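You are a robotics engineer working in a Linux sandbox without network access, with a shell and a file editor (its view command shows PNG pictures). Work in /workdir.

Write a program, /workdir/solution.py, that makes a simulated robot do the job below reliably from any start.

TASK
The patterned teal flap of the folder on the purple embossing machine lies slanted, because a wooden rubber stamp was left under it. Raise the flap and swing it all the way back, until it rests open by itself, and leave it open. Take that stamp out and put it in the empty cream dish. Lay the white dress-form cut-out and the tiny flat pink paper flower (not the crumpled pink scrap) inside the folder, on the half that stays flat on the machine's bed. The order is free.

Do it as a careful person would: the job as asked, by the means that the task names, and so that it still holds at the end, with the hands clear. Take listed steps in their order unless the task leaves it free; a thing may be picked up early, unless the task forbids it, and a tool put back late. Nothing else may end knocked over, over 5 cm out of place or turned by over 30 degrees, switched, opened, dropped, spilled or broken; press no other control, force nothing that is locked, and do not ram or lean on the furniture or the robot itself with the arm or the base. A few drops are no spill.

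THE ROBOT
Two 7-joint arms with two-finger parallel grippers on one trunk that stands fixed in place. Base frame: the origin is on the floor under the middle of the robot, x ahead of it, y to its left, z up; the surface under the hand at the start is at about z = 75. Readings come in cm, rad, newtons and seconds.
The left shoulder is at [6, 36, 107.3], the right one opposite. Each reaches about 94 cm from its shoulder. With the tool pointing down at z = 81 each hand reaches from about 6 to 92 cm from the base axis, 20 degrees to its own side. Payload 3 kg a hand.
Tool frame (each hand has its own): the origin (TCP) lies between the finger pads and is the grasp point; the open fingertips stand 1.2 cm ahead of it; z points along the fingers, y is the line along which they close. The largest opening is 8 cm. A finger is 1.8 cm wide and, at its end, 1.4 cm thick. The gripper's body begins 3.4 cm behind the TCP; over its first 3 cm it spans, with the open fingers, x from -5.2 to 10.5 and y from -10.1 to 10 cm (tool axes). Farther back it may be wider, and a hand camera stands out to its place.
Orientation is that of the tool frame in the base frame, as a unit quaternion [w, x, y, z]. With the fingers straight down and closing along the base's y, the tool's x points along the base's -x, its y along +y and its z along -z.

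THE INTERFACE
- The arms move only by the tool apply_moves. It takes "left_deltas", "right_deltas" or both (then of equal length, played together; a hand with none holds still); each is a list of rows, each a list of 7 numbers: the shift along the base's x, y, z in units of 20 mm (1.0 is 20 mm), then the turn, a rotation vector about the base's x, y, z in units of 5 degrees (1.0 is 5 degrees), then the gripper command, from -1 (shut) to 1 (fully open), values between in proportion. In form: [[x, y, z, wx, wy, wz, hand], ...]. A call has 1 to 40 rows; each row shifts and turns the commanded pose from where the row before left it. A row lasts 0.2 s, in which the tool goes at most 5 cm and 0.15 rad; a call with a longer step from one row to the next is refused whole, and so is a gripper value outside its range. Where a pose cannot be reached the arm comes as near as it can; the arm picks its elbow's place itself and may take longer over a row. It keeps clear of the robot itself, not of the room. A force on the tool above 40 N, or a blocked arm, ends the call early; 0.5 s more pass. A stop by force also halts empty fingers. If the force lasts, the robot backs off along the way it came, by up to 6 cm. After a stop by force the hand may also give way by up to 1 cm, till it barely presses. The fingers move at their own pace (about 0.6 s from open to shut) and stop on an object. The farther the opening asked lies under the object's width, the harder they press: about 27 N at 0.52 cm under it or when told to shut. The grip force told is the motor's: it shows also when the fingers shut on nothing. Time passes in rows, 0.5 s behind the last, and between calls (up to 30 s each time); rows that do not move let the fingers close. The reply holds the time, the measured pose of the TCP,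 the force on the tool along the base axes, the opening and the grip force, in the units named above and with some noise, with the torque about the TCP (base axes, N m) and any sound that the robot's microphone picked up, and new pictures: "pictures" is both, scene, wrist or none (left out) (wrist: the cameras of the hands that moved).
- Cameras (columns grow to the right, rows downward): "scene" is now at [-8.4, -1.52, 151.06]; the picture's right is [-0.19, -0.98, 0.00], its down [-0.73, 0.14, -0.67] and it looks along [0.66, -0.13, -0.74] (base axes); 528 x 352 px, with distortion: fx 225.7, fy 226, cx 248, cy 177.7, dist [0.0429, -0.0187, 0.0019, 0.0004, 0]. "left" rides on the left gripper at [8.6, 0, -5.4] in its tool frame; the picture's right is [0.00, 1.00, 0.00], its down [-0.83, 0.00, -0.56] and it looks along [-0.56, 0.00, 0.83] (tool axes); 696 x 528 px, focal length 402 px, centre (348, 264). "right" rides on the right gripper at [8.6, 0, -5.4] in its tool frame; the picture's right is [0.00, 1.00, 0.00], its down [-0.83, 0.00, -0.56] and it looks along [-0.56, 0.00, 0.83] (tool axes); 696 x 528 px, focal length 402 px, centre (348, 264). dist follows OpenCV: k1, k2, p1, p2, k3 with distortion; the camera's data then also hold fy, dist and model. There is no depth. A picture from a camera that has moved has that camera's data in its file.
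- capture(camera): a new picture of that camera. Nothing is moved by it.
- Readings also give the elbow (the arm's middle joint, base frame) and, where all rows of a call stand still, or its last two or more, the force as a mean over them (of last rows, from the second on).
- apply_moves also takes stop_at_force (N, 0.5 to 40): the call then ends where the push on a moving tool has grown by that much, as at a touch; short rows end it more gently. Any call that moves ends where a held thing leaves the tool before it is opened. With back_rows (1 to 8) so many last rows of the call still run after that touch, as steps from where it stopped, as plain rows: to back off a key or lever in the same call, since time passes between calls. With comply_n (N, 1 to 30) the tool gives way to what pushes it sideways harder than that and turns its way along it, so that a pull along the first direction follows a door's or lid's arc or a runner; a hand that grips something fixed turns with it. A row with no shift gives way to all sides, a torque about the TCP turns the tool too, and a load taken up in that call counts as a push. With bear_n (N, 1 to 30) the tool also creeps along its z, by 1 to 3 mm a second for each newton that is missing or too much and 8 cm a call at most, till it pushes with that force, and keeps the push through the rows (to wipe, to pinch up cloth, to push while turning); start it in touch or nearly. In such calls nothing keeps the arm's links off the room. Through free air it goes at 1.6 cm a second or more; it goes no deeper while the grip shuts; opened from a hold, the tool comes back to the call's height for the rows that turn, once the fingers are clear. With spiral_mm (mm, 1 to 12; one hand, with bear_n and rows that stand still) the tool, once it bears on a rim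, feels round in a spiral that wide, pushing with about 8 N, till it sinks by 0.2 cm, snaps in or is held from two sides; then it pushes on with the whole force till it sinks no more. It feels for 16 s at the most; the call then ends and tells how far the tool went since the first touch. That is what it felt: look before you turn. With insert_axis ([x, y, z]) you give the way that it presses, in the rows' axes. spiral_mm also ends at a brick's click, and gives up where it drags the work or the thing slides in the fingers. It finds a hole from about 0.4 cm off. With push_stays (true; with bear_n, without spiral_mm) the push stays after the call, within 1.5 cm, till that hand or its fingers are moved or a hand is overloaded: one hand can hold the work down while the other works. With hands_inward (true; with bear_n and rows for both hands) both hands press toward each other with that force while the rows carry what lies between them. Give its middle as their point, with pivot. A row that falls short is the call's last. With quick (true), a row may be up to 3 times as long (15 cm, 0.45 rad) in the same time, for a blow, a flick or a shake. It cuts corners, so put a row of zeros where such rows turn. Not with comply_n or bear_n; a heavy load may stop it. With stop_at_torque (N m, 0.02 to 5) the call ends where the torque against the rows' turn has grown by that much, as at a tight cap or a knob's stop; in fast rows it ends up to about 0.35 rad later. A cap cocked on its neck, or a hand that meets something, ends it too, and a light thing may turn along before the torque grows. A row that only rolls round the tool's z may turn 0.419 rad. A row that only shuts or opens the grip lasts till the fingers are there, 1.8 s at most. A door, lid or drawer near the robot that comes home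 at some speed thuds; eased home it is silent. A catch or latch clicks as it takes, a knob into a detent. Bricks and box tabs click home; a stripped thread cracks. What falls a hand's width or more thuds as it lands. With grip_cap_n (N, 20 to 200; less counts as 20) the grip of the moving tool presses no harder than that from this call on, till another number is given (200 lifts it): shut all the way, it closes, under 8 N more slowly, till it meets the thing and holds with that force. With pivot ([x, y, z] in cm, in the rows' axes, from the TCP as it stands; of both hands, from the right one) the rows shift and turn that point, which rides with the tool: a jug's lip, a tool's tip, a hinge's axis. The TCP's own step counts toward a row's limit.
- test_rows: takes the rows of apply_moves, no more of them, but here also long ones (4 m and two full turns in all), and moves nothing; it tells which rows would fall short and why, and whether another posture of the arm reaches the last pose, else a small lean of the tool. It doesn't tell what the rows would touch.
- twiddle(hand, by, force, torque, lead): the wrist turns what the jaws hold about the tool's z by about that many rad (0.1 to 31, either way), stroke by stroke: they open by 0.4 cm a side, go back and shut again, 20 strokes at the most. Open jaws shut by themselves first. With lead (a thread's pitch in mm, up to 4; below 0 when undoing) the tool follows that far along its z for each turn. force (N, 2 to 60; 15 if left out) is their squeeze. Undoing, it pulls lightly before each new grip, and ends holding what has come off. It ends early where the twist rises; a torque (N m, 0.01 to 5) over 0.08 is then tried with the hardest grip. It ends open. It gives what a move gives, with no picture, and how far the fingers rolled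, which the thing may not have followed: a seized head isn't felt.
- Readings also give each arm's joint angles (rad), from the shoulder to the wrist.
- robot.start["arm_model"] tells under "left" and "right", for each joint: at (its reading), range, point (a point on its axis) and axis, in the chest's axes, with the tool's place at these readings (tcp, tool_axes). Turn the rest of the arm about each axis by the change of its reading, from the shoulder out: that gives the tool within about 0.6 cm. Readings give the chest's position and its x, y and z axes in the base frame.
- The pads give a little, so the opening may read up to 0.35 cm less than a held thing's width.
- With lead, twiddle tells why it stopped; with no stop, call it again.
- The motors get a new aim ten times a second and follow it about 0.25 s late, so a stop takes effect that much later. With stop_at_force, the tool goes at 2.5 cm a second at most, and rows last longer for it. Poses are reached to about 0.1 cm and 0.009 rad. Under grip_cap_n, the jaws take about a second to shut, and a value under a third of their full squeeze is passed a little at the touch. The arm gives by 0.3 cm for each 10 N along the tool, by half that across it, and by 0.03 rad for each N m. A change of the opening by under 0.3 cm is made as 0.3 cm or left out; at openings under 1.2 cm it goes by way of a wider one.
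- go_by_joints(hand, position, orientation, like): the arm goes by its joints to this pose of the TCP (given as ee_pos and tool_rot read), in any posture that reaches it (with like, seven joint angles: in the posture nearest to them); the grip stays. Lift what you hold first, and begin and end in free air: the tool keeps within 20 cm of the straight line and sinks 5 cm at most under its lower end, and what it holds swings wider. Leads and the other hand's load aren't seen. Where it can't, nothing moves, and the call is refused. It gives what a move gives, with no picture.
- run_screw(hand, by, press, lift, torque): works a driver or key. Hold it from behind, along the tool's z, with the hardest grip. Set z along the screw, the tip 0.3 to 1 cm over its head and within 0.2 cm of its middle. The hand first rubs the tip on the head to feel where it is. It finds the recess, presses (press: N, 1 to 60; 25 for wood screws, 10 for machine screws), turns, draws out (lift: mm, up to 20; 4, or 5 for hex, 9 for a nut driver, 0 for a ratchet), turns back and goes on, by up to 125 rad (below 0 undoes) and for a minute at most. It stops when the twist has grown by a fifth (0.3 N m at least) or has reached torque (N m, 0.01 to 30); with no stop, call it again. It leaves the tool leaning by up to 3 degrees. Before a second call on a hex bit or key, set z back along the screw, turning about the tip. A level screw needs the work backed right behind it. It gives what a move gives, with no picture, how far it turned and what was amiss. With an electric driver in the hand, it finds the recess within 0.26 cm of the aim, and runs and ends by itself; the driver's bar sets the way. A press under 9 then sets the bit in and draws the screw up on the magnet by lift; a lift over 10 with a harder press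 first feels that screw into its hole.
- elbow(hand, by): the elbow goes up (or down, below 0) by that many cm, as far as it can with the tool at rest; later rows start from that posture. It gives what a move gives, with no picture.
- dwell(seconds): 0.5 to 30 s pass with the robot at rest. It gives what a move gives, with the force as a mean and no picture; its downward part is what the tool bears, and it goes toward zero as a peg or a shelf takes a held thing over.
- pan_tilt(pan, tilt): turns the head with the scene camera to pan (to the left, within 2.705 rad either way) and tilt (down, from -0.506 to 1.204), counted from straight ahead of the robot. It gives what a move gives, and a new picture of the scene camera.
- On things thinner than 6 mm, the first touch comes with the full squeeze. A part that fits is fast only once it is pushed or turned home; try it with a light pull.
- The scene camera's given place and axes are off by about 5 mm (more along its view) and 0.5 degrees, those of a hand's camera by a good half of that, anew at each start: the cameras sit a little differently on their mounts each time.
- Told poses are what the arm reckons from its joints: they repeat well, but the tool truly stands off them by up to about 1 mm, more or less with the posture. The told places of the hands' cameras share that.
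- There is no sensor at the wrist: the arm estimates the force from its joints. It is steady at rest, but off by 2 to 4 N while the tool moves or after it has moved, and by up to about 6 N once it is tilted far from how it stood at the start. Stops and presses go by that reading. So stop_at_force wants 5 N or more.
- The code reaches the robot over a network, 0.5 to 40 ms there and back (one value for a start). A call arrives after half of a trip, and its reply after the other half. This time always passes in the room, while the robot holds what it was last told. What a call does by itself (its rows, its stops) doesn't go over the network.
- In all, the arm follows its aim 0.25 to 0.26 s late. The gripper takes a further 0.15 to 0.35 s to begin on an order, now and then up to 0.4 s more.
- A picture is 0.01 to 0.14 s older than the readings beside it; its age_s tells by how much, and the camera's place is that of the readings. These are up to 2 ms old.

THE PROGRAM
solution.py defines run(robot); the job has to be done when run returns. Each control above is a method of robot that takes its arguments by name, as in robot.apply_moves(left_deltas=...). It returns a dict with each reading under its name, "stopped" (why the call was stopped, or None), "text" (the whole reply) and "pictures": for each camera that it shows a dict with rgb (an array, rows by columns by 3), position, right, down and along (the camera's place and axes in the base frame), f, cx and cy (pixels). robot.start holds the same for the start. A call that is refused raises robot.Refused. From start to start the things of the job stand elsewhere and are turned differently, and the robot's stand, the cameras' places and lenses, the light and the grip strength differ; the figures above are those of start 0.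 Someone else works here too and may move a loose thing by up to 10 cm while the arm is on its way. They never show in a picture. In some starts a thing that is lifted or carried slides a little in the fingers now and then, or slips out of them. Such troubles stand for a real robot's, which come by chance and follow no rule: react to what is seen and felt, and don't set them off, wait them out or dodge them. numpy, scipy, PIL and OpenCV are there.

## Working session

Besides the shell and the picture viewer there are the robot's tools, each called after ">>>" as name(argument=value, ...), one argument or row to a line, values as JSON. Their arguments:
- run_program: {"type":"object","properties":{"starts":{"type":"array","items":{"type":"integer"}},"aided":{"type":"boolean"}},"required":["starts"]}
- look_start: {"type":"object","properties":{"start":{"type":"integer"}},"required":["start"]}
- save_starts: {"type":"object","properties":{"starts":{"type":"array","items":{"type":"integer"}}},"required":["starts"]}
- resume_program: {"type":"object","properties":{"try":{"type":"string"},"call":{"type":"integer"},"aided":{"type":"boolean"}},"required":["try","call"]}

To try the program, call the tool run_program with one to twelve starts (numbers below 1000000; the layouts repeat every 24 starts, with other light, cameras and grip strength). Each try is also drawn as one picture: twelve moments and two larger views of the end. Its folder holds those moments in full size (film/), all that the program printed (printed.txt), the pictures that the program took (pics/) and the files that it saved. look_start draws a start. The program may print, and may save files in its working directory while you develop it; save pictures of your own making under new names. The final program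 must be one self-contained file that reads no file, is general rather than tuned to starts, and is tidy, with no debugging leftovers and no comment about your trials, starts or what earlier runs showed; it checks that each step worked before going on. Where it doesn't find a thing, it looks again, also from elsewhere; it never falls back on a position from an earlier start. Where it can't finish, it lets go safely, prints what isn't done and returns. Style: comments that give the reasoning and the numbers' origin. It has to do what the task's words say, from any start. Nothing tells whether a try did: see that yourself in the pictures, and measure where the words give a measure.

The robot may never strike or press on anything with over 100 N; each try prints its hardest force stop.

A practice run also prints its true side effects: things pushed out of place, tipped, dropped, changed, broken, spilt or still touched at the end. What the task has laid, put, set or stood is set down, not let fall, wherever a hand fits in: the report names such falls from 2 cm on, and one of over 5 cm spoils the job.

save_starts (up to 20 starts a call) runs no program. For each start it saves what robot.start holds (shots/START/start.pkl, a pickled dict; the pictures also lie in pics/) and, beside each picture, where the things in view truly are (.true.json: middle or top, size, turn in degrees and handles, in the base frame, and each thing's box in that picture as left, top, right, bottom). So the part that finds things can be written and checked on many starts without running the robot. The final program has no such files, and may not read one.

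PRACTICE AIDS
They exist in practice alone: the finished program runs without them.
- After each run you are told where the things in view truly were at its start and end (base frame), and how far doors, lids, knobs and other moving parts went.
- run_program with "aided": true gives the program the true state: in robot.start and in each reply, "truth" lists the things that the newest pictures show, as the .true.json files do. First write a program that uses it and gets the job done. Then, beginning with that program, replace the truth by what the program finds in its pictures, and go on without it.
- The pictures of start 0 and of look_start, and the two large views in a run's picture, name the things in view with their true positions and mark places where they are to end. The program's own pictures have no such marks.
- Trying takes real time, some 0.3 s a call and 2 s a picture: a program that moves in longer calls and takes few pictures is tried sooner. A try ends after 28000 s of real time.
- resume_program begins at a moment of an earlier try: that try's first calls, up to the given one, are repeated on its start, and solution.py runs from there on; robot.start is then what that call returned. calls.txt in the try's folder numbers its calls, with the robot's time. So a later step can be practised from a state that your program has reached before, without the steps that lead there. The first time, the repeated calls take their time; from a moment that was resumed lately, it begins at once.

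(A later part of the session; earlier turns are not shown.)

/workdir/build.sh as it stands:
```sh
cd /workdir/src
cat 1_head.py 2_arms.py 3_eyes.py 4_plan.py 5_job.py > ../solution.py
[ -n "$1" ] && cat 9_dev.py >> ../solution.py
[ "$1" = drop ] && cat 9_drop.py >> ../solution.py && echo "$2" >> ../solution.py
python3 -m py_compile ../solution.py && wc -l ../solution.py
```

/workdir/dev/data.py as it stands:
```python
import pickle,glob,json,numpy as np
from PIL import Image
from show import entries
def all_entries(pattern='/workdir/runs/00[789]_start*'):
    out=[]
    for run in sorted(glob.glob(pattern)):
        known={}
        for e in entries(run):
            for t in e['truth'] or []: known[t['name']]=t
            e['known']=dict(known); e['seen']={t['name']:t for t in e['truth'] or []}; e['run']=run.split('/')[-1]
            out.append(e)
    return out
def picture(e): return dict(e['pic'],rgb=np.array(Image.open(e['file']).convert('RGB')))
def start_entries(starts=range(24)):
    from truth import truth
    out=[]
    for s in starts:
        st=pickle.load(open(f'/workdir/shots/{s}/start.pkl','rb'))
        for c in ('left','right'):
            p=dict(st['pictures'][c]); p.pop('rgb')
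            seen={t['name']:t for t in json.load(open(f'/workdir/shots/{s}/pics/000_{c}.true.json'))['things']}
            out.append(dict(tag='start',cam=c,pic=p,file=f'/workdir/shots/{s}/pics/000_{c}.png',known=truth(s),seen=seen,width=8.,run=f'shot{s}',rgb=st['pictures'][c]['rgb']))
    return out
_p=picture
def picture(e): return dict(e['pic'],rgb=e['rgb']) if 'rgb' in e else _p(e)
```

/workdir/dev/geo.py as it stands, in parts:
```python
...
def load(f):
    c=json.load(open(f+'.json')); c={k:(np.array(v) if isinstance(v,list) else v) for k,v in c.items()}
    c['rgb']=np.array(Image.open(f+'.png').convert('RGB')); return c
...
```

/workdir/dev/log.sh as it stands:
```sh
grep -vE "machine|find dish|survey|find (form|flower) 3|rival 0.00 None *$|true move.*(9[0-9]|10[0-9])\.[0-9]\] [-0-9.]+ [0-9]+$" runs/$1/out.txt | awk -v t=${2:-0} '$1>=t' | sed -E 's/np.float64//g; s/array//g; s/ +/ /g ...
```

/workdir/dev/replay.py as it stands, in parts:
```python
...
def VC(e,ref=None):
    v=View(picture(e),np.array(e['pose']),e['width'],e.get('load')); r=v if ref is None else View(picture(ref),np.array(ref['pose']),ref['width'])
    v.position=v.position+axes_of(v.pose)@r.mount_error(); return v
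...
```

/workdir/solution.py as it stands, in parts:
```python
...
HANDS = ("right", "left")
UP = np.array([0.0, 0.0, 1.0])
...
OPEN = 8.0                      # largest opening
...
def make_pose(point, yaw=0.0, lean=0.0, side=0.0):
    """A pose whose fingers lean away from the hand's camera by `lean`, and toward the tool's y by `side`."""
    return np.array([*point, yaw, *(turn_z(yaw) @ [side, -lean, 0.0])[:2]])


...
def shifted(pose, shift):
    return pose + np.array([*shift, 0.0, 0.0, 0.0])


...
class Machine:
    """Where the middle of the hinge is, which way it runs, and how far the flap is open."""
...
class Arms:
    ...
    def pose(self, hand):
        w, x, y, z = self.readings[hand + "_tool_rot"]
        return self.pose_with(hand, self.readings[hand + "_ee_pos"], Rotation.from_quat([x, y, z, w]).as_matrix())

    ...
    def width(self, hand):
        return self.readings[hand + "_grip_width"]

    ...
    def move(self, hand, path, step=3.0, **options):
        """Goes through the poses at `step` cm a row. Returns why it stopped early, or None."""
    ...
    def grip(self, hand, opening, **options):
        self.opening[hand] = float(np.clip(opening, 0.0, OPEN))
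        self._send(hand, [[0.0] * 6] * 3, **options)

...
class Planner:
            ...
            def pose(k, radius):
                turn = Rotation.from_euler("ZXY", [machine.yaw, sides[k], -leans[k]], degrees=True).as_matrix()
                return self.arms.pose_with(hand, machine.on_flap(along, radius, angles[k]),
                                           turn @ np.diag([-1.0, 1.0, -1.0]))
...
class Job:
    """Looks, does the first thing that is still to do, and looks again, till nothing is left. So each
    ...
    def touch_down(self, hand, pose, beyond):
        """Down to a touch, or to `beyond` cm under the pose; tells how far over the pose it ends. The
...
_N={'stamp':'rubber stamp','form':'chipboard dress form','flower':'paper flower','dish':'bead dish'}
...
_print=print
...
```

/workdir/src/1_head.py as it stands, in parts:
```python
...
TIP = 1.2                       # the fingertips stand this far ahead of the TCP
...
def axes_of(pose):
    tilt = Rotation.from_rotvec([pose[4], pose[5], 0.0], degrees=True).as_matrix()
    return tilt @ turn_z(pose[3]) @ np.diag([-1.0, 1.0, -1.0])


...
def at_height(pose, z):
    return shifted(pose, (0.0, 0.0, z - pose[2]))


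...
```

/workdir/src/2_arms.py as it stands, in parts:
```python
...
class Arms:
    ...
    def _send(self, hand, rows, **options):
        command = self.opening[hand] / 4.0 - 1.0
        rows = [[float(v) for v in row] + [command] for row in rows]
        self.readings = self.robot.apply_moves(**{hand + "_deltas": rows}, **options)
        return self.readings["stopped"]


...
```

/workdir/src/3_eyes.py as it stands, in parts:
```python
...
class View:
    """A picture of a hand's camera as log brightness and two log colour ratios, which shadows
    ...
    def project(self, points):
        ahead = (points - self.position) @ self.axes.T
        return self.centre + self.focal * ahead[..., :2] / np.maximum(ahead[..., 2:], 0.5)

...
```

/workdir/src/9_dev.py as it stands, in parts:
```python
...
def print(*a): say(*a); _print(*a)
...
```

```bash
cd /workdir/dev; head -c 1200 ../runs/018_start37/calls.txt; echo; sed -n 100,135p ../runs/018_start37/calls.txt | cut -c1-220; ls ../runs/018_start37; python3 - <<'E'
from replay import *
L=all_entries('/workdir/runs/018_start37')
ims=[]
for i in (18,22,26,27,29,30):
    e=L[i]; v=VC(e); c=np.array(e['known']['paper flower']['centre']); u,w=v.project(c); r=3*402/np.linalg.norm(v.position-c)
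    print(i,e['known']['paper flower'],(c-e['pose'][:3])@axes_of(e['pose']))
    ims.append(np.array(Image.open(e['file']).convert('RGB').crop((u-r,w-r,u+r,w+r)).resize((400,400),Image.LANCZOS)))
Image.fromarray(np.vstack([np.hstack(ims[:3]),np.hstack(ims[3:])])).save('a.png')
E
```

```text
1 2.6 s apply_moves
2 4.6 s apply_moves
3 4.6 s capture
4 6.6 s apply_moves
5 6.7 s capture
6 8.4 s apply_moves
7 8.5 s capture
8 20.6 s apply_moves
9 22.4 s apply_moves
10 24.8 s apply_moves
11 26.3 s apply_moves
12 29.3 s apply_moves
13 30.8 s apply_moves
14 33.8 s apply_moves
15 34.9 s apply_moves
16 37.1 s apply_moves
17 38.6 s apply_moves
18 40.2 s apply_moves
19 41.7 s apply_moves
20 44.4 s apply_moves
21 44.5 s capture
22 46.5 s apply_moves
23 46.5 s capture
24 48.3 s apply_moves
25 48.3 s capture
26 70.6 s apply_moves
27 70.6 s capture
28 73.4 s apply_moves
29 76.2 s apply_moves
30 78.3 s apply_moves
31 80.0 s apply_moves
32 81.1 s apply_moves
33 83.3 s apply_moves
34 86.0 s apply_moves
35 87.1 s apply_moves
36 87.1 s capture
37 88.7 s apply_moves
38 91.0 s apply_moves
39 92.3 s apply_moves
40 93.8 s apply_moves
41 95.2 s apply_moves
42 98.3 s apply_moves
43 98.3 s capture
44 100.3 s apply_moves
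45 100.4 s capture
46 102.2 s apply_moves
47 102.2 s capture
48 112.6 s apply_moves
49 116.3 s apply_moves
50 117.9 s apply_moves
51 120.3 s apply_moves
52 121.8 s apply_moves
53 124.8 s apply_moves
54 126.1 s apply_moves
55 128.6 s apply_moves
56 130.1 s apply_moves
57 131.6 s appl
100 244.6 s capture
101 246.4 s apply_moves
102 246.4 s capture
103 267.8 s apply_moves
104 267.8 s capture
105 271.2 s apply_moves
106 274.0 s apply_moves
107 276.9 s apply_moves
108 277.6 s apply_moves
109 280.3 s apply_moves
110 282.1 s apply_moves
111 283.4 s apply_moves
112 284.9 s apply_moves
113 287.9 s apply_moves
114 287.9 s capture
115 289.9 s apply_moves
116 289.9 s capture
117 291.7 s apply_moves
118 291.7 s capture
119 314.3 s apply_moves
120 314.3 s capture
121 317.6 s apply_moves
122 320.4 s apply_moves
123 323.1 s apply_moves
124 323.8 s apply_moves
125 326.7 s apply_moves
126 328.7 s apply_moves
127 330.1 s apply_moves
128 331.6 s apply_moves
129 334.5 s apply_moves
130 334.6 s capture
131 336.6 s apply_moves
132 336.6 s capture
133 338.4 s apply_moves
134 338.4 s capture
135 357.3 s apply_moves
calls.txt
film
film.png
log.pkl
out.txt
pics
printed.txt
solution.py
18 {'name': 'paper flower', 'centre': [51.0, -2.0, 75.3], 'size': [2.0, 1.9, 0.5], 'yaw': -90.0, 'tilt': 0, 'foot_top_z': [75.0, 75.5]} [-0.1   0.07  7.9 ]
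22 {'name': 'paper flower', 'centre': [52.3, -1.6, 75.2], 'size': [2.0, 1.9, 0.5], 'yaw': 144.0, 'tilt': 180, 'foot_top_z': [75.0, 75.5]} [-0.31 -0.01  8.08]
26 {'name': 'paper flower', 'centre': [51.1, -0.6, 75.2], 'size': [2.0, 1.9, 0.5], 'yaw': 132.0, 'tilt': 180, 'foot_top_z': [75.0, 75.5]} [-0.21  0.12  7.96]
27 {'name': 'paper flower', 'centre': [52.4, -16.9, 99.3], 'size': [2.0, 1.9, 0.5], 'yaw': 105.0, 'tilt': 118, 'foot_top_z': [98.0, 100.5]} [ 0.1  -3.88  1.76]
29 {'name': 'paper flower', 'centre': [63.7, -10.0, 97.2], 'size': [2.0, 1.9, 0.5], 'yaw': 103.0, 'tilt': 122, 'foot_top_z': [96.0, 98.5]} [ 0.15 -3.99  1.8 ]
30 {'name': 'paper flower', 'centre': [68.2, -13.1, 94.4], 'size': [2.0, 1.9, 0.5], 'yaw': 105.0, 'tilt': 112, 'foot_top_z': [93.1, 95.7]} [ 0.14 -4.    1.74]
```

View /workdir/dev/a.png

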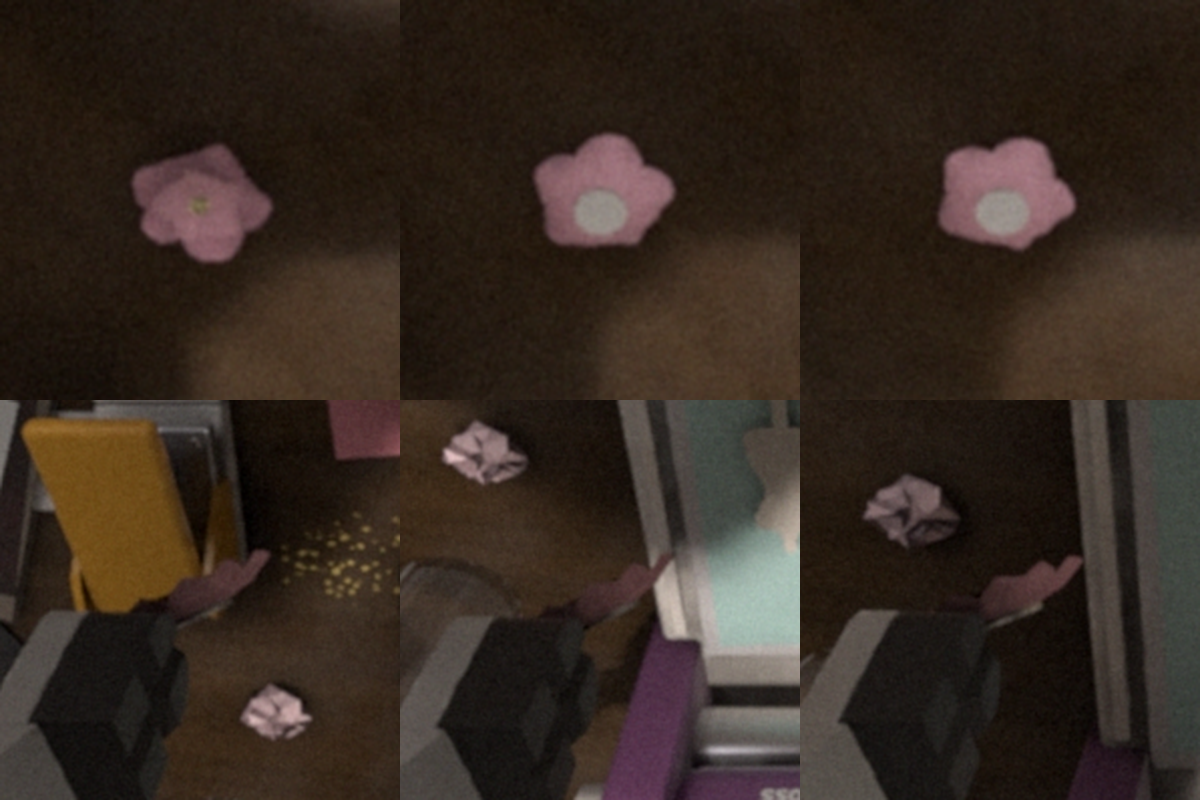

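```bash
cd /workdir/runs; for d in 01[2-8]_start*; do if grep -qE "true move paper flower.*(7[5-9]\.[0-9])\] [-0-9.]+ (1[5-8][0-9])$" $d/out.txt; then echo "== $d"; awk '/true move paper flower/{f=1} f' $d/out.txt | grep -E "true move paper flower|pick|touch|DROP" | grep -vE "(9[0-9]|10[0-9])\.[0-9]\] [-0-9.]+ [0-9]+$" | cut -c1-110 | head -16; fi; done; grep -c "left the tool" 01[2358]_start*/out.txt | grep -v ":0"; bash ../dev/log.sh 018_start32 215 12
```

```text
== 014_start3
275    true move paper flower [61.0, -7.0, 75.3] -> [75.3, -9.2, 75.2] -106.0 180
== 014_start7
315    true move paper flower [56.0, -7.0, 75.3] -> [69.3, -10.9, 75.2] -105.0 180
== 014_start8
247    true move paper flower [56.0, 13.0, 75.3] -> [70.6, 10.4, 75.2] -162.0 180
== 016_start1
497    true move paper flower [51.0, 3.0, 75.3] -> [65.5, 0.7, 75.2] -105.0 180
536   touch right [64.72  0.51 76.28] F [1.3, 0.3, 0.8]
542 pick (False, 4.35, 0.1, None) cpu 0
587   touch right [64.75  0.6  76.23] F [2.1, -0.1, -0.1]
594 pick (False, 4.39, 0.1, None) cpu 0
== 016_start7
649    true move paper flower [56.0, -7.0, 75.3] -> [70.4, -9.4, 75.2] -105.0 180
689   touch right [69.74 -9.59 76.22] F [1.9, -0.6, 2.7]
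696 pick (False, 4.35, 0.0, None) cpu 0
742   touch right [69.9  -9.65 76.34] F [0.5, -0.6, 0.8]
749 pick (False, 4.35, 0.1, None) cpu 0
== 018_start32
238    true move paper flower [56.0, 13.0, 75.3] -> [77.5, 9.2, 79.1] -177.0 180
== 018_start37
242    true move paper flower [51.0, -2.0, 75.3] -> [52.3, -1.6, 75.2] 144.0 180
277   touch right [52.03 -1.85 76.21] F [1.3, -3.1, 0.3]
283 pick (False, 4.42, 0.0, None) cpu 0
288    true move paper flower [52.3, -1.6, 75.2] -> [51.1, -0.6, 75.2] 132.0 180
323   touch right [50.83 -0.79 76.2 ] F [2.4, -1.3, 2.0]
330 pick (False, 4.42, 0.1, None) cpu 0
012_start34/out.txt:3
018_start32/out.txt:1
018_start37/out.txt:1
018_start47/out.txt:1grep: 015_start15/out.txt: No such file or directory
grep: 015_start16/out.txt: No such file or directory
grep: 015_start19/out.txt: No such file or directory
grep: 015_start20/out.txt: No such file or directory
grep: 015_start21/out.txt: No such file or directory
grep: 015_start23/out.txt: No such file or directory
grep: runs/018_start32/out.txt: No such file or directory
```

```bash
cd /workdir; cat > src/9_exp.py <<'E'

# ======== experiments from a resumed moment
def _setup(robot,layout):
    st=pickle.load(open(f'/workdir/shots/{layout}/start.pkl','rb')); now=robot.start
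    class R: start=st
    job=Job(R); job.arms.robot=job.eyes.robot=robot
    r=robot.dwell(seconds=0.5); job.arms.readings=r; _J[:]=[job.arms]
    for h in HANDS: job.arms.opening[h]=r[h+'_grip_width'] if r[h+'_grip_width']<7.9 else OPEN
    import json
    t={t['name']:t for c in ('scene','left','right') for t in json.load(open(f'/workdir/shots/{layout}/pics/000_{c}.true.json'))['things']}
    job.room.machine=Machine(*t['embossing folder lid']['pivot'][:2],0.,150.); job.room.dish=np.array(t['bead dish']['centre'][:2])
    return job
def tru(job,name,hand='right'):
    r=job.arms.robot.capture(camera=hand)
    return next((t for t in r['truth'] if t['name']==_N[name]),None)
def show(job,tag,name='flower',hand='right'):
    t=tru(job,name,hand); p=job.arms.pose(hand); r=job.arms.readings
    _print(tag,'z %.2f w %.2f gf %.1f F'%(p[2],job.arms.width(hand),r[hand+'_grasp_force']),r[hand+'_contact_force'],t and ((np.array(t['centre'])-p[:3])@axes_of(p),t['centre'][2],t['yaw'],t['tilt']),(r['stopped'] or '')[:40]); return t
E
cat > /tmp/e.py <<'E'
def run(robot):
    job=_setup(robot,13); a=job.arms; h='right'
    for gap in (0.0,):
        t=show(job,'start'); pose=make_pose((*t['centre'][:2],76.2),45.)
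        a.move(h,[shifted(pose,3*UP)]); a.grip(h,3.2)
        d=job.touch_down(h,pose,1.5); show(job,'touch')
        here=a.pose(h); a.move(h,[shifted(here,(gap-0.1)*UP)]); show(job,'gap')
        for w in (2.6,2.2,1.9,1.6,1.3,1.0):
            a.grip(h,w,grip_cap_n=20); show(job,'ask %.1f'%w)
        a.move(h,[shifted(here,2*UP)],step=.5); show(job,'lift')
        a.move(h,[here],step=.5); a.grip(h,3.2); a.move(h,[shifted(here,4*UP)]); show(job,'released')
E
cat > dev/exp.sh <<'E'
cd /workdir; bash build.sh dev >/dev/null; cat src/9_exp.py /tmp/e.py >> solution.py; python3 -m py_compile solution.py
E
bash dev/exp.sh
```

```text
(no output)
```

>>> resume_program(
  try="018_start37",
  call=103,
  aided=true,
)

```text
start 37: the program ran to its end; ended at 293 s after 28 calls; force stops 0; side effects: none; picture: runs/019_start37/film.png
truly, at the start (base frame, cm): embossing folder lid middle [76.1, -7.2, 81.4], turned to 20.5 degrees (shut 0.0, open 150.0); rubber stamp middle [75.9, -10.5, 80.2], turned -90.0 degrees; dish top [65.2, 10.0, 75.7], turned -82.0 degrees; chipboard dress form middle [51.8, -10.0, 75.2], turned -90.0 degrees; embossing folder top [75.9, -7.5, 78.9], turned -90.0 degrees; paper flower middle [51.0, -2.0, 75.3], turned -90.0 degrees; punch lever middle [61.8, -27.5, 80.6], turned to -0.0 degrees (shut 0.0, open 20.0); card strip middle [55.5, -18.5, 75.0], turned -86.0 degrees; circle punch middle [58.5, -29.5, 77.5], turned -90.0 degrees; bead tub middle [53.0, 9.0, 77.8], turned -90.0 degrees; card kit pack middle [61.2, -42.9, 75.6], turned -109.0 degrees; paper pad middle [56.4, -45.4, 75.2], turned -109.0 degrees; bead dish middle [65.2, 10.0, 76.6], turned -82.0 degrees; cream rosette middle [68.6, -42.7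, 76.7]; card blank middle [35.0, -50.0, 75.0], turned -90.0 degrees; crumpled paper scrap middle [75.4, -23.8, 76.0]
truly, at the end (base frame, cm): embossing folder lid middle [76.1, 4.9, 82.4], turned to 150.0 degrees (shut 0.0, open 150.0); rubber stamp middle [65.1, 9.9, 77.4], turned -105.0 degrees; dish top [65.2, 10.0, 75.7], turned -82.0 degrees; chipboard dress form middle [74.1, -10.4, 79.0], turned -90.0 degrees; embossing folder top [75.9, -7.5, 78.9], turned -90.0 degrees; paper flower middle [52.3, -1.6, 75.2], turned 157.0 degrees; bead tub middle [53.0, 9.0, 77.8], turned -90.0 degrees; card strip middle [55.5, -18.5, 75.0], turned -86.0 degrees; bead dish middle [65.2, 10.0, 76.6], turned -82.0 degrees; embosser bed middle [76.1, -7.5, 78.5], slid to 0.0 (shut 0.0, open 22.8); punch lever middle [61.8, -27.5, 80.6], turned to -0.0 degrees (shut 0.0, open 20.0); circle punch middle [58.5, -29.5, 77.5], turned -90.0 degrees; crumpled paper scrap middle [75.4, -23.8, 76.0]; embossing machine middle [87.5, -7.5, 81.3], turned -90.0 degrees; embosser roller middle [88.5, -7.5, 80.9], turned to 0.0 degrees (shut 0.0, open 360.0); embosser crank middle [88.5, -20.2, 87.7], turned to 0.0 degrees (shut 0.0, open 360.0)
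truly, parts that move: embossing folder lid turns from 0 (shut) to 150 (open) degrees: 20.5 at the start, 20.5 to 150 on the way, 150 at the end; punch lever turns from 0 (shut) to 20 (open) degrees: -0 at the start, -0 to -0 on the way, -0 at the end; embosser bed slides from 0 (shut) to 228 (open) mm: -0 at the start, -0 to -0 on the way, 0 at the end; embosser crank turns from 0 (shut) to 360 (open) degrees: -0 at the start, -0 to -0 on the way, 0 at the end; embosser roller turns from 0 (shut) to 360 (open) degrees: -0 at the start, -0 to -0 on the way, 0 at the end
start z 83.26 w 7.99 gf 0.1 F [-0.2, -1.8, 2.2] (array([-0.3 , -0.04,  8.06]), 75.2, 144.0, 180) 
touch z 76.33 w 3.19 gf 0.1 F [1.3, -2.1, 1.3] (array([ 0.  , -0.06,  1.13]), 75.2, 144.0, 180) 
gap z 76.21 w 3.19 gf 0.2 F [1.9, -3.0, 2.2] (array([-0.03, -0.02,  1.01]), 75.2, 144.0, 180) 
ask 2.6 z 76.21 w 2.69 gf 0.0 F [2.1, -3.0, 1.9] (array([-0.03, -0.02,  1.01]), 75.2, 144.0, 180) 
ask 2.2 z 76.21 w 2.18 gf 0.0 F [1.8, -3.3, 1.7] (array([-0.03, -0.02,  1.01]), 75.2, 144.0, 180) 
ask 1.9 z 76.21 w 1.90 gf 0.0 F [1.8, -3.3, 1.8] (array([-0.03, -0.02,  1.01]), 75.2, 144.0, 180) 
ask 1.6 z 76.32 w 1.60 gf 1.8 F [1.4, -2.7, 2.8] (array([ 0.02, -0.01,  1.12]), 75.2, 148.0, 179) 
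ask 1.3 z 76.49 w 1.22 gf 4.4 F [1.4, -2.4, 6.5] (array([ 0.1 , -0.03,  1.29]), 75.2, 153.0, 179) 
ask 1.0 z 76.52 w 1.42 gf 0.1 F [0.1, -2.8, -0.8] (array([ 0.13, -0.02,  1.32]), 75.2, 151.0, 179) stopped in row 2 (right hand): the held 
lift z 78.36 w 1.03 gf 0.2 F [0.4, -1.3, 1.2] (array([ 0.16, -0.09,  1.46]), 76.9, 151.0, 179) 
released z 80.01 w 3.23 gf 0.0 F [1.5, -1.0, 0.4] (array([-0.17, -0.01,  4.81]), 75.2, 157.0, 180)
```

```bash
cd /workdir; cat > /tmp/e.py <<'E'
def trial(job,hgt,w,yaw,h='right',lean=0.):
    a=job.arms; t=tru(job,'flower')
    if t is None or t['centre'][2]>76: _print('STUCK/LOST',t); return False
    pose=make_pose((*t['centre'][:2],76.2+hgt),yaw,lean); pose[:3]+=-TIP*axes_of(pose)[:,2]-TIP*UP+np.sin(np.radians(abs(lean)))*0*UP
    a.move(h,[shifted(pose,3*UP)]); a.grip(h,3.2); a.move(h,[pose],step=.5); a.move(h,[pose]); z0=a.pose(h)[2]
    a.grip(h,w,grip_cap_n=20); r=a.readings; s1='h %.2f(%.2f) ask %.1f yaw %d tilt0 %d: w %.2f gf %.1f dz %.2f %s'%(hgt,z0-76.2,w,yaw,t['tilt'],a.width(h),r[h+'_grasp_force'],a.pose(h)[2]-z0,'STOP' if r['stopped'] else '')
    st=a.move(h,[shifted(pose,1.0*UP)],step=.5); r=a.readings; t=tru(job,'flower'); p=a.pose(h)
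    s2='| up: w %.2f gf %.1f %s'%(a.width(h),r[h+'_grasp_force'],'STOP' if st else ''),t and ((np.array(t['centre'])-p[:3])@axes_of(p),t['tilt'])
    a.move(h,[shifted(pose,.1*UP)],step=.5); a.grip(h,3.2); a.move(h,[shifted(pose,5*UP)])
    _print(s1,*s2); return True
def run(robot):
    job=_setup(robot,13)
    for hgt,w in [(.4,1.2),(.4,1.0),(.4,.8),(.3,1.2),(.3,1.0),(.3,.8),(.2,1.3),(.2,1.1),(.4,.5),(.3,.5),(.4,0),(.3,0)]:
        if not trial(job,hgt,w,45.): break
E
bash dev/exp.sh
```

```text
(no output)
```

>>> resume_program(
  try="018_start37",
  call=103,
  aided=true,
)

```text
start 37: the program ran to its end; ended at 315 s after 46 calls; force stops 0; side effects: flower pink is still touched; picture: runs/020_start37/film.png
truly, at the start (base frame, cm): embossing folder lid middle [76.1, -7.2, 81.4], turned to 20.5 degrees (shut 0.0, open 150.0); rubber stamp middle [75.9, -10.5, 80.2], turned -90.0 degrees; dish top [65.2, 10.0, 75.7], turned -82.0 degrees; chipboard dress form middle [51.8, -10.0, 75.2], turned -90.0 degrees; embossing folder top [75.9, -7.5, 78.9], turned -90.0 degrees; paper flower middle [51.0, -2.0, 75.3], turned -90.0 degrees; punch lever middle [61.8, -27.5, 80.6], turned to -0.0 degrees (shut 0.0, open 20.0); card strip middle [55.5, -18.5, 75.0], turned -86.0 degrees; circle punch middle [58.5, -29.5, 77.5], turned -90.0 degrees; bead tub middle [53.0, 9.0, 77.8], turned -90.0 degrees; card kit pack middle [61.2, -42.9, 75.6], turned -109.0 degrees; paper pad middle [56.4, -45.4, 75.2], turned -109.0 degrees; bead dish middle [65.2, 10.0, 76.6], turned -82.0 degrees; cream rosette middle [68.6, -42.7, 76.7]; card blank middle [35.0, -50.0, 75.0], turned -90.0 degrees; crumpled paper scrap middle [75.4, -23.8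, 76.0]
truly, at the end (base frame, cm): embossing folder lid middle [76.1, 4.9, 82.4], turned to 150.0 degrees (shut 0.0, open 150.0); rubber stamp middle [65.1, 9.9, 77.4], turned -105.0 degrees; dish top [65.2, 10.0, 75.7], turned -82.0 degrees; chipboard dress form middle [74.1, -10.4, 79.0], turned -90.0 degrees; embossing folder top [75.9, -7.5, 78.9], turned -90.0 degrees; paper flower middle [53.2, -3.0, 79.6], turned 158.0 degrees; bead tub middle [53.0, 9.0, 77.8], turned -90.0 degrees; bead dish middle [65.2, 10.0, 76.6], turned -82.0 degrees; card strip middle [55.5, -18.5, 75.0], turned -86.0 degrees; embosser bed middle [76.1, -7.5, 78.5], slid to 0.0 (shut 0.0, open 22.8); punch lever middle [61.8, -27.5, 80.6], turned to -0.0 degrees (shut 0.0, open 20.0); punch ram middle [61.5, -27.5, 78.6], slid to -0.0 (shut 0.0, open 1.6); circle punch middle [58.5, -29.5, 77.5], turned -90.0 degrees; crumpled paper scrap middle [75.4, -23.8, 76.0]; embossing machine middle [87.5, -7.5, 81.3], turned -90.0 degrees; embosser roller middle [88.5, -7.5, 80.9], turned to 0.0 degrees (shut 0.0, open 360.0)
truly, parts that move: embossing folder lid turns from 0 (shut) to 150 (open) degrees: 20.5 at the start, 20.5 to 150 on the way, 150 at the end; punch lever turns from 0 (shut) to 20 (open) degrees: -0 at the start, -0 to -0 on the way, -0 at the end; embosser bed slides from 0 (shut) to 228 (open) mm: 0 at the start, 0 to 0 on the way, 0 at the end; punch ram slides from 0 (shut) to 16 (open) mm: -0 at the start, -0 to -0 on the way, -0 at the end; embosser roller turns from 0 (shut) to 360 (open) degrees: 0 at the start, 0 to 0 on the way, 0 at the end
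h 0.40(0.38) ask 1.2 yaw 45 tilt0 180: w 1.21 gf 0.2 dz 0.04  | up: w 1.20 gf 0.1  (array([0.03, 0.01, 2.42]), 180)
h 0.40(0.42) ask 1.0 yaw 45 tilt0 180: w 0.83 gf 0.4 dz 0.04  | up: w 0.83 gf 0.0  (array([ 0.02, -0.01,  1.42]), 180)
h 0.40(0.38) ask 0.8 yaw 45 tilt0 180: w 0.73 gf 0.6 dz 0.06  | up: w 0.72 gf 0.1  (array([-0.01,  0.05,  1.47]), 180)
h 0.30(0.28) ask 1.2 yaw 45 tilt0 180: w 1.24 gf 0.1 dz 0.13  | up: w 1.24 gf 0.0  (array([ 0.21, -0.32,  1.64]), 153)
STUCK/LOST {'name': 'paper flower', 'centre': [53.2, -3.0, 79.6], 'size': [2.0, 1.9, 0.5], 'yaw': 158.0, 'tilt': 126, 'foot_top_z': [78.4, 80.9]}
```

```bash
cd /workdir; cat > /tmp/e.py <<'E'
rng=np.random.default_rng(1)
def trial(job,hgt,w,h='right',err=.1):
    a=job.arms; t=tru(job,'flower'); yaw=rng.uniform(0,72)
    if t is None or t['centre'][2]>76: _print('STUCK/LOST',t); return False
    pose=make_pose((*(t['centre'][:2]+rng.normal(size=2)*err),76.2+hgt),yaw)
    a.move(h,[shifted(pose,3*UP)]); a.grip(h,3.2); a.move(h,[pose],step=.5); a.move(h,[pose]); z0=a.pose(h)[2]
    a.grip(h,w,grip_cap_n=20); r=a.readings; s1='h %.2f(%.2f) ask %.1f tilt0 %d: w %.2f gf %.1f dz %.2f %s'%(hgt,z0-76.2,w,t['tilt'],a.width(h),r[h+'_grasp_force'],a.pose(h)[2]-z0,'STOP' if r['stopped'] else '')
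    st=a.move(h,[shifted(pose,1.0*UP)],step=.5); r=a.readings; t=tru(job,'flower'); p=a.pose(h)
    s2='| up: w %.2f gf %.1f %s'%(a.width(h),r[h+'_grasp_force'],'STOP' if st else ''),t and ((np.array(t['centre'])-p[:3])@axes_of(p),t['tilt'])
    s3=()
    if t and t['centre'][2]>75.8:
        st=a.move(h,[shifted(pose,(-4,-8,1)),shifted(pose,(4,-8,1)),shifted(pose,(-4,-8,1)),shifted(pose,(4,-4,1)),shifted(pose,(0,0,1))],step=2.); t=tru(job,'flower'); p=a.pose(h)
        s3='| carried','STOP' if st else '',t and ((np.array(t['centre'])-p[:3])@axes_of(p),t['tilt'])
    a.move(h,[shifted(pose,.15*UP)],step=.5); a.grip(h,2.2); a.move(h,[shifted(pose,7*UP)])
    _print(s1,*s2,*s3); return True
def run(robot):
    job=_setup(robot,13)
    for hgt,w in [(.45,.8),(.45,.6),(.45,.4),(.5,.6),(.4,.8),(.4,.6),(.4,.9),(.45,.7),(.45,.7),(.4,.4),(.45,0),(.4,0)]:
        if not trial(job,hgt,w): break
E
bash dev/exp.sh
```

```text
(no output)
```

>>> resume_program(
  try="018_start37",
  call=103,
  aided=true,
)

```text
start 37: the program ran to its end; ended at 282 s after 13 calls; force stops 0; side effects: flower pink is still touched; picture: runs/021_start37/film.png
truly, at the start (base frame, cm): embossing folder lid middle [76.1, -7.2, 81.4], turned to 20.5 degrees (shut 0.0, open 150.0); rubber stamp middle [75.9, -10.5, 80.2], turned -90.0 degrees; dish top [65.2, 10.0, 75.7], turned -82.0 degrees; chipboard dress form middle [51.8, -10.0, 75.2], turned -90.0 degrees; embossing folder top [75.9, -7.5, 78.9], turned -90.0 degrees; paper flower middle [51.0, -2.0, 75.3], turned -90.0 degrees; punch lever middle [61.8, -27.5, 80.6], turned to -0.0 degrees (shut 0.0, open 20.0); card strip middle [55.5, -18.5, 75.0], turned -86.0 degrees; circle punch middle [58.5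, -29.5, 77.5], turned -90.0 degrees; bead tub middle [53.0, 9.0, 77.8], turned -90.0 degrees; card kit pack middle [61.2, -42.9, 75.6], turned -109.0 degrees; paper pad middle [56.4, -45.4, 75.2], turned -109.0 degrees; bead dish middle [65.2, 10.0, 76.6], turned -82.0 degrees; cream rosette middle [68.6, -42.7, 76.7]; card blank middle [35.0, -50.0, 75.0], turned -90.0 degrees; crumpled paper scrap middle [75.4, -23.8, 76.0]
truly, at the end (base frame, cm): embossing folder lid middle [76.1, 4.9, 82.4], turned to 150.0 degrees (shut 0.0, open 150.0); rubber stamp middle [65.1, 9.9, 77.4], turned -105.0 degrees; dish top [65.2, 10.0, 75.7], turned -82.0 degrees; chipboard dress form middle [74.1, -10.4, 79.0], turned -90.0 degrees; embossing folder top [75.9, -7.5, 78.9], turned -90.0 degrees; paper flower middle [53.2, -2.3, 81.9], turned 121.0 degrees; bead tub middle [53.0, 9.0, 77.8], turned -90.0 degrees; bead dish middle [65.2, 10.0, 76.6], turned -82.0 degrees; card strip middle [55.5, -18.5, 75.0], turned -86.0 degrees; embosser bed middle [76.1, -7.5, 78.5], slid to 0.0 (shut 0.0, open 22.8); punch lever middle [61.8, -27.5, 80.6], turned to -0.0 degrees (shut 0.0, open 20.0); punch ram middle [61.5, -27.5, 78.6], slid to -0.0 (shut 0.0, open 1.6); circle punch middle [58.5, -29.5, 77.5], turned -90.0 degrees; crumpled paper scrap middle [75.4, -23.8, 76.0]; embossing machine middle [87.5, -7.5, 81.3], turned -90.0 degrees; embosser roller middle [88.5, -7.5, 80.9], turned to 0.0 degrees (shut 0.0, open 360.0)
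truly, parts that move: embossing folder lid turns from 0 (shut) to 150 (open) degrees: 20.5 at the start, 20.5 to 150 on the way, 150 at the end; punch lever turns from 0 (shut) to 20 (open) degrees: -0 at the start, -0 to -0 on the way, -0 at the end; embosser bed slides from 0 (shut) to 228 (open) mm: 0 at the start, 0 to 0 on the way, 0 at the end; punch ram slides from 0 (shut) to 16 (open) mm: -0 at the start, -0 to -0 on the way, -0 at the end; embosser roller turns from 0 (shut) to 360 (open) degrees: 0 at the start, 0 to 0 on the way, 0 at the end
h 0.45(0.44) ask 0.8 tilt0 180: w 0.80 gf 0.5 dz 0.03  | up: w 0.80 gf 0.1  (array([-0.13, -0.3 ,  1.84]), 134)
STUCK/LOST {'name': 'paper flower', 'centre': [53.2, -2.4, 81.9], 'size': [2.0, 1.9, 0.5], 'yaw': 122.0, 'tilt': 125, 'foot_top_z': [80.7, 83.0]}
```

```bash
cd /workdir; cat runs/021_start37/calls.txt | tail -4; cat > /tmp/e.py <<'E'
def run(robot):
    job=_setup(robot,13); a=job.arms; h='right'
    t=show(job,'stuck'); p=a.pose(h)
    # look at it from the side with the left camera
    goal=make_pose((50,-3,90),0.); a.move(h,[at_height(p,90),goal]); show(job,'raised')
    for pose in (make_pose((58,14,91),110-180,0.,0.),):
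        pass
    for k,(yaw) in enumerate((-90,-20)):
        a.move(h,[make_pose((50,-3,92),yaw+90)])
        L=make_pose((52,14,91),-90,0.); L[4:]=(-40,0)
        a.move('left',[at_height(L,100),L]); r=robot.capture(camera='left'); t=next((t for t in r['truth'] if t['name']==_N['flower']),None); _print(t)
        v=View(r['pictures']['left'],a.pose('left'),8.); u,w=v.project(a.pose(h)[:3]); _print(u,w,np.linalg.norm(v.position-a.pose(h)[:3]))
E
python3 - <<'E'
import numpy as np
exec(open('/workdir/src/1_head.py').read())
for yaw,tilt in ((-90,(-40,0)),(90,(-40,0)),(-90,(-25,0))):
    L=np.array([52,14,91,yaw,*tilt]); A=axes_of(L); print(yaw,tilt,'cam',L[:3]+A@[8.6,0,-5.4],'along',A@[-.56,0,.83],'z',A[:,2])
E
```

```text
113 279.5 s apply_moves
114 280.8 s apply_moves
115 281.9 s apply_moves
116 281.9 s capture
-90 (-40, 0) cam [52.         24.0590353  89.60866655] along [ 3.42901104e-17 -9.62498604e-01 -2.75855826e-01] z [ 0.         -0.64278761 -0.76604444]
90 (-40, 0) cam [ 52.          10.88307088 100.66461344] along [ 3.42901104e-17 -1.04528828e-01 -9.95777949e-01] z [ 0.         -0.64278761 -0.76604444]
-90 (-25, 0) cam [52.         24.07638558 92.259545  ] along [ 3.42901104e-17 -8.58305518e-01 -5.15569237e-01] z [ 0.         -0.42261826 -0.90630779]
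```

```bash
cd /workdir; cat > /tmp/e.py <<'E'
def run(robot):
    job=_setup(robot,13); a=job.arms; h='right'
    t=show(job,'stuck'); p=a.pose(h)
    def off(tag):
        t=show(job,tag); return t and t['centre'][2]<75.4 and a.pose(h)[2]>78
    a.move(h,[at_height(p,78.5)]); 
    # (b) lay it flat, go under the disc's level, open, rise
    for z in (77.2,76.8,76.6,76.5): a.move(h,[at_height(p,z)],step=.3); show(job,'down')
    a.grip(h,3.4); show(job,'opened'); a.move(h,[at_height(p,78.5)],step=.5)
    if off('up'): return
    for k in range(2):
        a._send(h,[[0,0,2,0,0,0],[0]*6,[0,0,-2,0,0,0],[0]*6],quick=True)
    if off('shaken'): return
    a.grip(h,0.); show(job,'shut'); a.grip(h,3.)
    if off('shut, opened'): return
    a.move(h,[at_height(p,76.65)],step=.3); show(job,'down'); a.move(h,[shifted(at_height(p,76.65),2*axes_of(p)[:,0])],step=.3); show(job,'slid x'); a.move(h,[at_height(a.pose(h),78.5)],step=.5)
    if off('up'): return
E
bash dev/exp.sh
```

```text
(no output)
```

>>> resume_program(
  try="021_start37",
  call=115,
  aided=true,
)

```text
start 37: the program ran to its end; ended at 303 s after 28 calls; force stops 0; side effects: flower pink is still touched; picture: runs/022_start37/film.png
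truly, at the start (base frame, cm): embossing folder lid middle [76.1, -7.2, 81.4], turned to 20.5 degrees (shut 0.0, open 150.0); rubber stamp middle [75.9, -10.5, 80.2], turned -90.0 degrees; dish top [65.2, 10.0, 75.7], turned -82.0 degrees; chipboard dress form middle [51.8, -10.0, 75.2], turned -90.0 degrees; embossing folder top [75.9, -7.5, 78.9], turned -90.0 degrees; paper flower middle [51.0, -2.0, 75.3], turned -90.0 degrees; punch lever middle [61.8, -27.5, 80.6], turned to -0.0 degrees (shut 0.0, open 20.0); card strip middle [55.5, -18.5, 75.0], turned -86.0 degrees; circle punch middle [58.5, -29.5, 77.5], turned -90.0 degrees; bead tub middle [53.0, 9.0, 77.8], turned -90.0 degrees; card kit pack middle [61.2, -42.9, 75.6], turned -109.0 degrees; paper pad middle [56.4, -45.4, 75.2], turned -109.0 degrees; bead dish middle [65.2, 10.0, 76.6], turned -82.0 degrees; cream rosette middle [68.6, -42.7, 76.7]; card blank middle [35.0, -50.0, 75.0], turned -90.0 degrees; crumpled paper scrap middle [75.4, -23.8, 76.0]
truly, at the end (base frame, cm): embossing folder lid middle [76.1, 4.9, 82.4], turned to 150.0 degrees (shut 0.0, open 150.0); rubber stamp middle [65.1, 9.9, 77.4], turned -105.0 degrees; dish top [65.2, 10.0, 75.7], turned -82.0 degrees; chipboard dress form middle [74.1, -10.4, 79.0], turned -90.0 degrees; embossing folder top [75.9, -7.5, 78.9], turned -90.0 degrees; paper flower middle [51.8, -3.8, 76.7], turned 102.0 degrees; bead tub middle [53.0, 9.0, 77.8], turned -90.0 degrees; card strip middle [55.5, -18.5, 75.0], turned -86.0 degrees; bead dish middle [65.2, 10.0, 76.6], turned -82.0 degrees; embosser bed middle [76.1, -7.5, 78.5], slid to 0.0 (shut 0.0, open 22.8); circle punch middle [58.5, -29.5, 77.5], turned -90.0 degrees;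 punch ram middle [61.5, -27.5, 78.6], slid to -0.0 (shut 0.0, open 1.6); punch lever middle [61.8, -27.5, 80.6], turned to -0.0 degrees (shut 0.0, open 20.0); embossing machine middle [87.5, -7.5, 81.3], turned -90.0 degrees; embosser roller middle [88.5, -7.5, 80.9], turned to 0.0 degrees (shut 0.0, open 360.0); card kit pack middle [61.2, -42.9, 75.6], turned -109.0 degrees
truly, parts that move: embossing folder lid turns from 0 (shut) to 150 (open) degrees: 20.5 at the start, 20.5 to 150 on the way, 150 at the end; punch lever turns from 0 (shut) to 20 (open) degrees: -0 at the start, -0 to -0 on the way, -0 at the end; embosser bed slides from 0 (shut) to 228 (open) mm: 0 at the start, 0 to 0 on the way, 0 at the end; punch ram slides from 0 (shut) to 16 (open) mm: -0 at the start, -0 to -0 on the way, -0 at the end; embosser roller turns from 0 (shut) to 360 (open) degrees: 0 at the start, 0 to 0 on the way, 0 at the end
stuck z 83.61 w 2.20 gf 0.1 F [-0.2, -1.6, 0.9] (array([-0.22, -1.02,  1.82]), 81.8, 121.0, 125) 
down z 77.19 w 2.20 gf 0.0 F [0.9, -0.4, 3.1] (array([-0.15, -0.66,  1.59]), 75.6, 126.0, 159) 
down z 76.88 w 2.20 gf 0.0 F [-0.9, -0.9, 1.5] (array([-0.06, -0.65,  1.48]), 75.4, 128.0, 173) 
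down z 76.61 w 2.21 gf 0.2 F [-0.8, -1.6, 2.3] (array([-0.04, -0.61,  1.41]), 75.2, 128.0, 176) 
down z 76.57 w 2.21 gf 0.3 F [-1.0, -1.5, 4.7] (array([-0.04, -0.59,  1.37]), 75.2, 128.0, 176) 
opened z 76.61 w 3.41 gf 0.2 F [-0.9, -1.4, 2.5] (array([-0.04, -1.1 ,  1.42]), 75.2, 128.0, 177) 
up z 78.32 w 3.40 gf 0.1 F [0.5, -0.3, -0.6] (array([-0.22, -1.59,  1.83]), 76.5, 113.0, 125) 
shaken z 78.36 w 3.40 gf 0.1 F [0.0, -1.2, 2.4] (array([-0.19, -1.58,  1.76]), 76.6, 115.0, 126) 
shut z 78.36 w 0.00 gf 21.5 F [0.0, -1.2, 2.4] (array([-0.2 ,  0.26,  1.86]), 76.5, 112.0, 126) 
shut, opened z 78.36 w 3.00 gf 0.0 F [0.1, -1.3, 2.4] (array([-0.23, -1.38,  1.76]), 76.6, 112.0, 126) 
down z 76.66 w 3.00 gf 0.1 F [0.9, -1.6, 0.1] (array([-0.17, -0.97,  1.46]), 75.2, 118.0, 179) 
slid x z 76.64 w 3.00 gf 0.1 F [1.1, -2.0, 3.1] (array([-0.12, -0.97,  1.44]), 75.2, 119.0, 177) 
up z 78.49 w 3.00 gf 0.1 F [0.2, -2.6, 0.0] (array([-0.22, -1.33,  1.79]), 76.7, 102.0, 126)
```

```bash
cd /workdir; cat > /tmp/e.py <<'E'
def run(robot):
    job=_setup(robot,13); a=job.arms; h='right'
    t=show(job,'stuck'); p=a.pose(h)
    def off(tag):
        t=show(job,tag); return t and t['centre'][2]<75.4 and a.pose(h)[2]>78
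    for z in (76.4,76.2,76.0):
        a.grip(h,2.2); a.move(h,[at_height(p,77.2)],step=.5); a.move(h,[at_height(p,z)],step=.2); show(job,'down to %.1f'%z)
        here=a.pose(h)
        rows=[[0,0,0,0,0,0]]*3
        a.grip(h,2.8,grip_cap_n=200); show(job,'2.8'); a.grip(h,3.6); show(job,'3.6'); a.grip(h,4.6); show(job,'4.6'); a.move(h,[at_height(p,78.5)],step=.5)
        if off('up'): return
E
bash dev/exp.sh
```

```text
(no output)
```

>>> resume_program(
  try="021_start37",
  call=115,
  aided=true,
)

```text
start 37: the program ran to its end; ended at 295 s after 14 calls; force stops 0; side effects: none; picture: runs/023_start37/film.png
truly, at the start (base frame, cm): embossing folder lid middle [76.1, -7.2, 81.4], turned to 20.5 degrees (shut 0.0, open 150.0); rubber stamp middle [75.9, -10.5, 80.2], turned -90.0 degrees; dish top [65.2, 10.0, 75.7], turned -82.0 degrees; chipboard dress form middle [51.8, -10.0, 75.2], turned -90.0 degrees; embossing folder top [75.9, -7.5, 78.9], turned -90.0 degrees; paper flower middle [51.0, -2.0, 75.3], turned -90.0 degrees; punch lever middle [61.8, -27.5, 80.6], turned to -0.0 degrees (shut 0.0, open 20.0); card strip middle [55.5, -18.5, 75.0], turned -86.0 degrees; circle punch middle [58.5, -29.5, 77.5], turned -90.0 degrees; bead tub middle [53.0, 9.0, 77.8], turned -90.0 degrees; card kit pack middle [61.2, -42.9, 75.6], turned -109.0 degrees; paper pad middle [56.4, -45.4, 75.2], turned -109.0 degrees; bead dish middle [65.2, 10.0, 76.6], turned -82.0 degrees; cream rosette middle [68.6, -42.7, 76.7]; card blank middle [35.0, -50.0, 75.0], turned -90.0 degrees; crumpled paper scrap middle [75.4, -23.8, 76.0]
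truly, at the end (base frame, cm): embossing folder lid middle [76.1, 4.9, 82.4], turned to 150.0 degrees (shut 0.0, open 150.0); rubber stamp middle [65.1, 9.9, 77.4], turned -105.0 degrees; dish top [65.2, 10.0, 75.7], turned -82.0 degrees; chipboard dress form middle [74.1, -10.4, 79.0], turned -90.0 degrees; embossing folder top [75.9, -7.5, 78.9], turned -90.0 degrees; paper flower middle [53.4, -2.7, 75.2], turned 124.0 degrees; bead tub middle [53.0, 9.0, 77.8], turned -90.0 degrees; bead dish middle [65.2, 10.0, 76.6], turned -82.0 degrees; card strip middle [55.5, -18.5, 75.0], turned -86.0 degrees; embosser bed middle [76.1, -7.5, 78.5], slid to 0.0 (shut 0.0, open 22.8); circle punch middle [58.5, -29.5, 77.5], turned -90.0 degrees; punch lever middle [61.8, -27.5, 80.6], turned to -0.0 degrees (shut 0.0, open 20.0); embossing machine middle [87.5, -7.5, 81.3], turned -90.0 degrees; embosser roller middle [88.5, -7.5, 80.9], turned to 0.0 degrees (shut 0.0, open 360.0); embosser crank middle [88.5, -20.2, 87.7], turned to 0.0 degrees (shut 0.0, open 360.0); card kit pack middle [61.2, -42.9, 75.6], turned -109.0 degrees
truly, parts that move: embossing folder lid turns from 0 (shut) to 150 (open) degrees: 20.5 at the start, 20.5 to 150 on the way, 150 at the end; punch lever turns from 0 (shut) to 20 (open) degrees: -0 at the start, -0 to -0 on the way, -0 at the end; embosser bed slides from 0 (shut) to 228 (open) mm: 0 at the start, 0 to 0 on the way, 0 at the end; embosser roller turns from 0 (shut) to 360 (open) degrees: 0 at the start, 0 to 0 on the way, 0 at the end; embosser crank turns from 0 (shut) to 360 (open) degrees: 0 at the start, 0 to 0 on the way, 0 at the end
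stuck z 83.61 w 2.20 gf 0.1 F [-0.2, -1.6, 0.8] (array([-0.22, -1.02,  1.82]), 81.8, 121.0, 125) 
down to 76.4 z 76.59 w 2.20 gf 0.0 F [1.1, -0.8, 3.8] (array([-0.02, -0.52,  1.39]), 75.2, 134.0, 176) 
2.8 z 76.58 w 2.81 gf 0.1 F [0.6, -1.1, 3.1] (array([ 0.  , -0.88,  1.39]), 75.2, 132.0, 176) 
3.6 z 76.58 w 3.61 gf 0.1 F [1.3, -0.8, 3.8] (array([-0.03, -1.23,  1.39]), 75.2, 128.0, 176) 
4.6 z 76.45 w 4.61 gf 0.0 F [-0.3, -1.9, 1.7] (array([-0.13, -1.49,  1.25]), 75.2, 124.0, 180) 
up z 78.48 w 4.61 gf 0.0 F [-0.8, -0.7, -0.2] (array([-0.08, -1.48,  3.29]), 75.2, 124.0, 180)
```

```bash
cd /workdir; cat > /tmp/e.py <<'E'
rng=np.random.default_rng(2)
def rel(job,h='right'):
    t=tru(job,'flower'); p=job.arms.pose(h); return t and (np.round((np.array(t['centre'])-p[:3])@axes_of(p),2).tolist(),t['tilt'])
def trial(job,hgt,w,press,wide,h='right',err=.1):
    a=job.arms; t=tru(job,'flower'); yaw=rng.uniform(0,72)
    if t is None or t['centre'][2]>76: _print('STUCK/LOST',t); return False
    pose=make_pose((*(t['centre'][:2]+rng.normal(size=2)*err),76.2+hgt),yaw)
    a.move(h,[shifted(pose,3*UP)]); a.grip(h,3.2); a.move(h,[pose],step=.5); z0=a.pose(h)[2]
    a.grip(h,w,grip_cap_n=20); r=a.readings; s='h %.2f ask %.1f t%d: w %.2f gf %.1f dz %.2f %s'%(hgt,w,t['tilt'],a.width(h),r[h+'_grasp_force'],a.pose(h)[2]-z0,'STOP' if r['stopped'] else '')
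    home=make_pose((51,-6,76.2+hgt),yaw)
    st=a.move(h,[shifted(pose,UP)],step=.5); st=a.move(h,[shifted(home,(-4,-4,1)),shifted(home,(4,-4,1)),shifted(home,(0,0,1))],step=2.) or st
    s+=' | carried %s %s'%('STOP' if st else '',rel(job))
    t=tru(job,'flower')
    if t and t['centre'][2]>75.5:
      for k in range(3):
        a.move(h,[at_height(home,76.65-press)],step=.3); s+=' | F %.0f z %.2f'%(a.readings[h+'_contact_force'][2],a.pose(h)[2])
        a.grip(h,wide,grip_cap_n=200); a.move(h,[shifted(home,3*UP)],step=1.); q=rel(job); s+=' -> %s'%(q,)
        if q and q[0][2]>3: break
        a.grip(h,1.5)
    a.grip(h,4.); a.move(h,[shifted(home,7*UP)])
    _print('press',press,'wide',wide,s); return True
def run(robot):
    job=_setup(robot,13)
    for hgt,w,press,wide in [(.4,.8,.3,4),(.4,.8,.45,4),(.35,.8,.45,4),(.35,.9,.3,4),(.3,.9,.45,4),(.45,.7,.45,4),(.4,.6,.45,4),(.3,1.1,.45,4),(.35,.7,.6,4),(.4,.8,.6,4),(.4,.8,.3,5),(.35,.8,.3,5)]:
        if not trial(job,hgt,w,press,wide): break
E
bash dev/exp.sh
```

```text
(no output)
```

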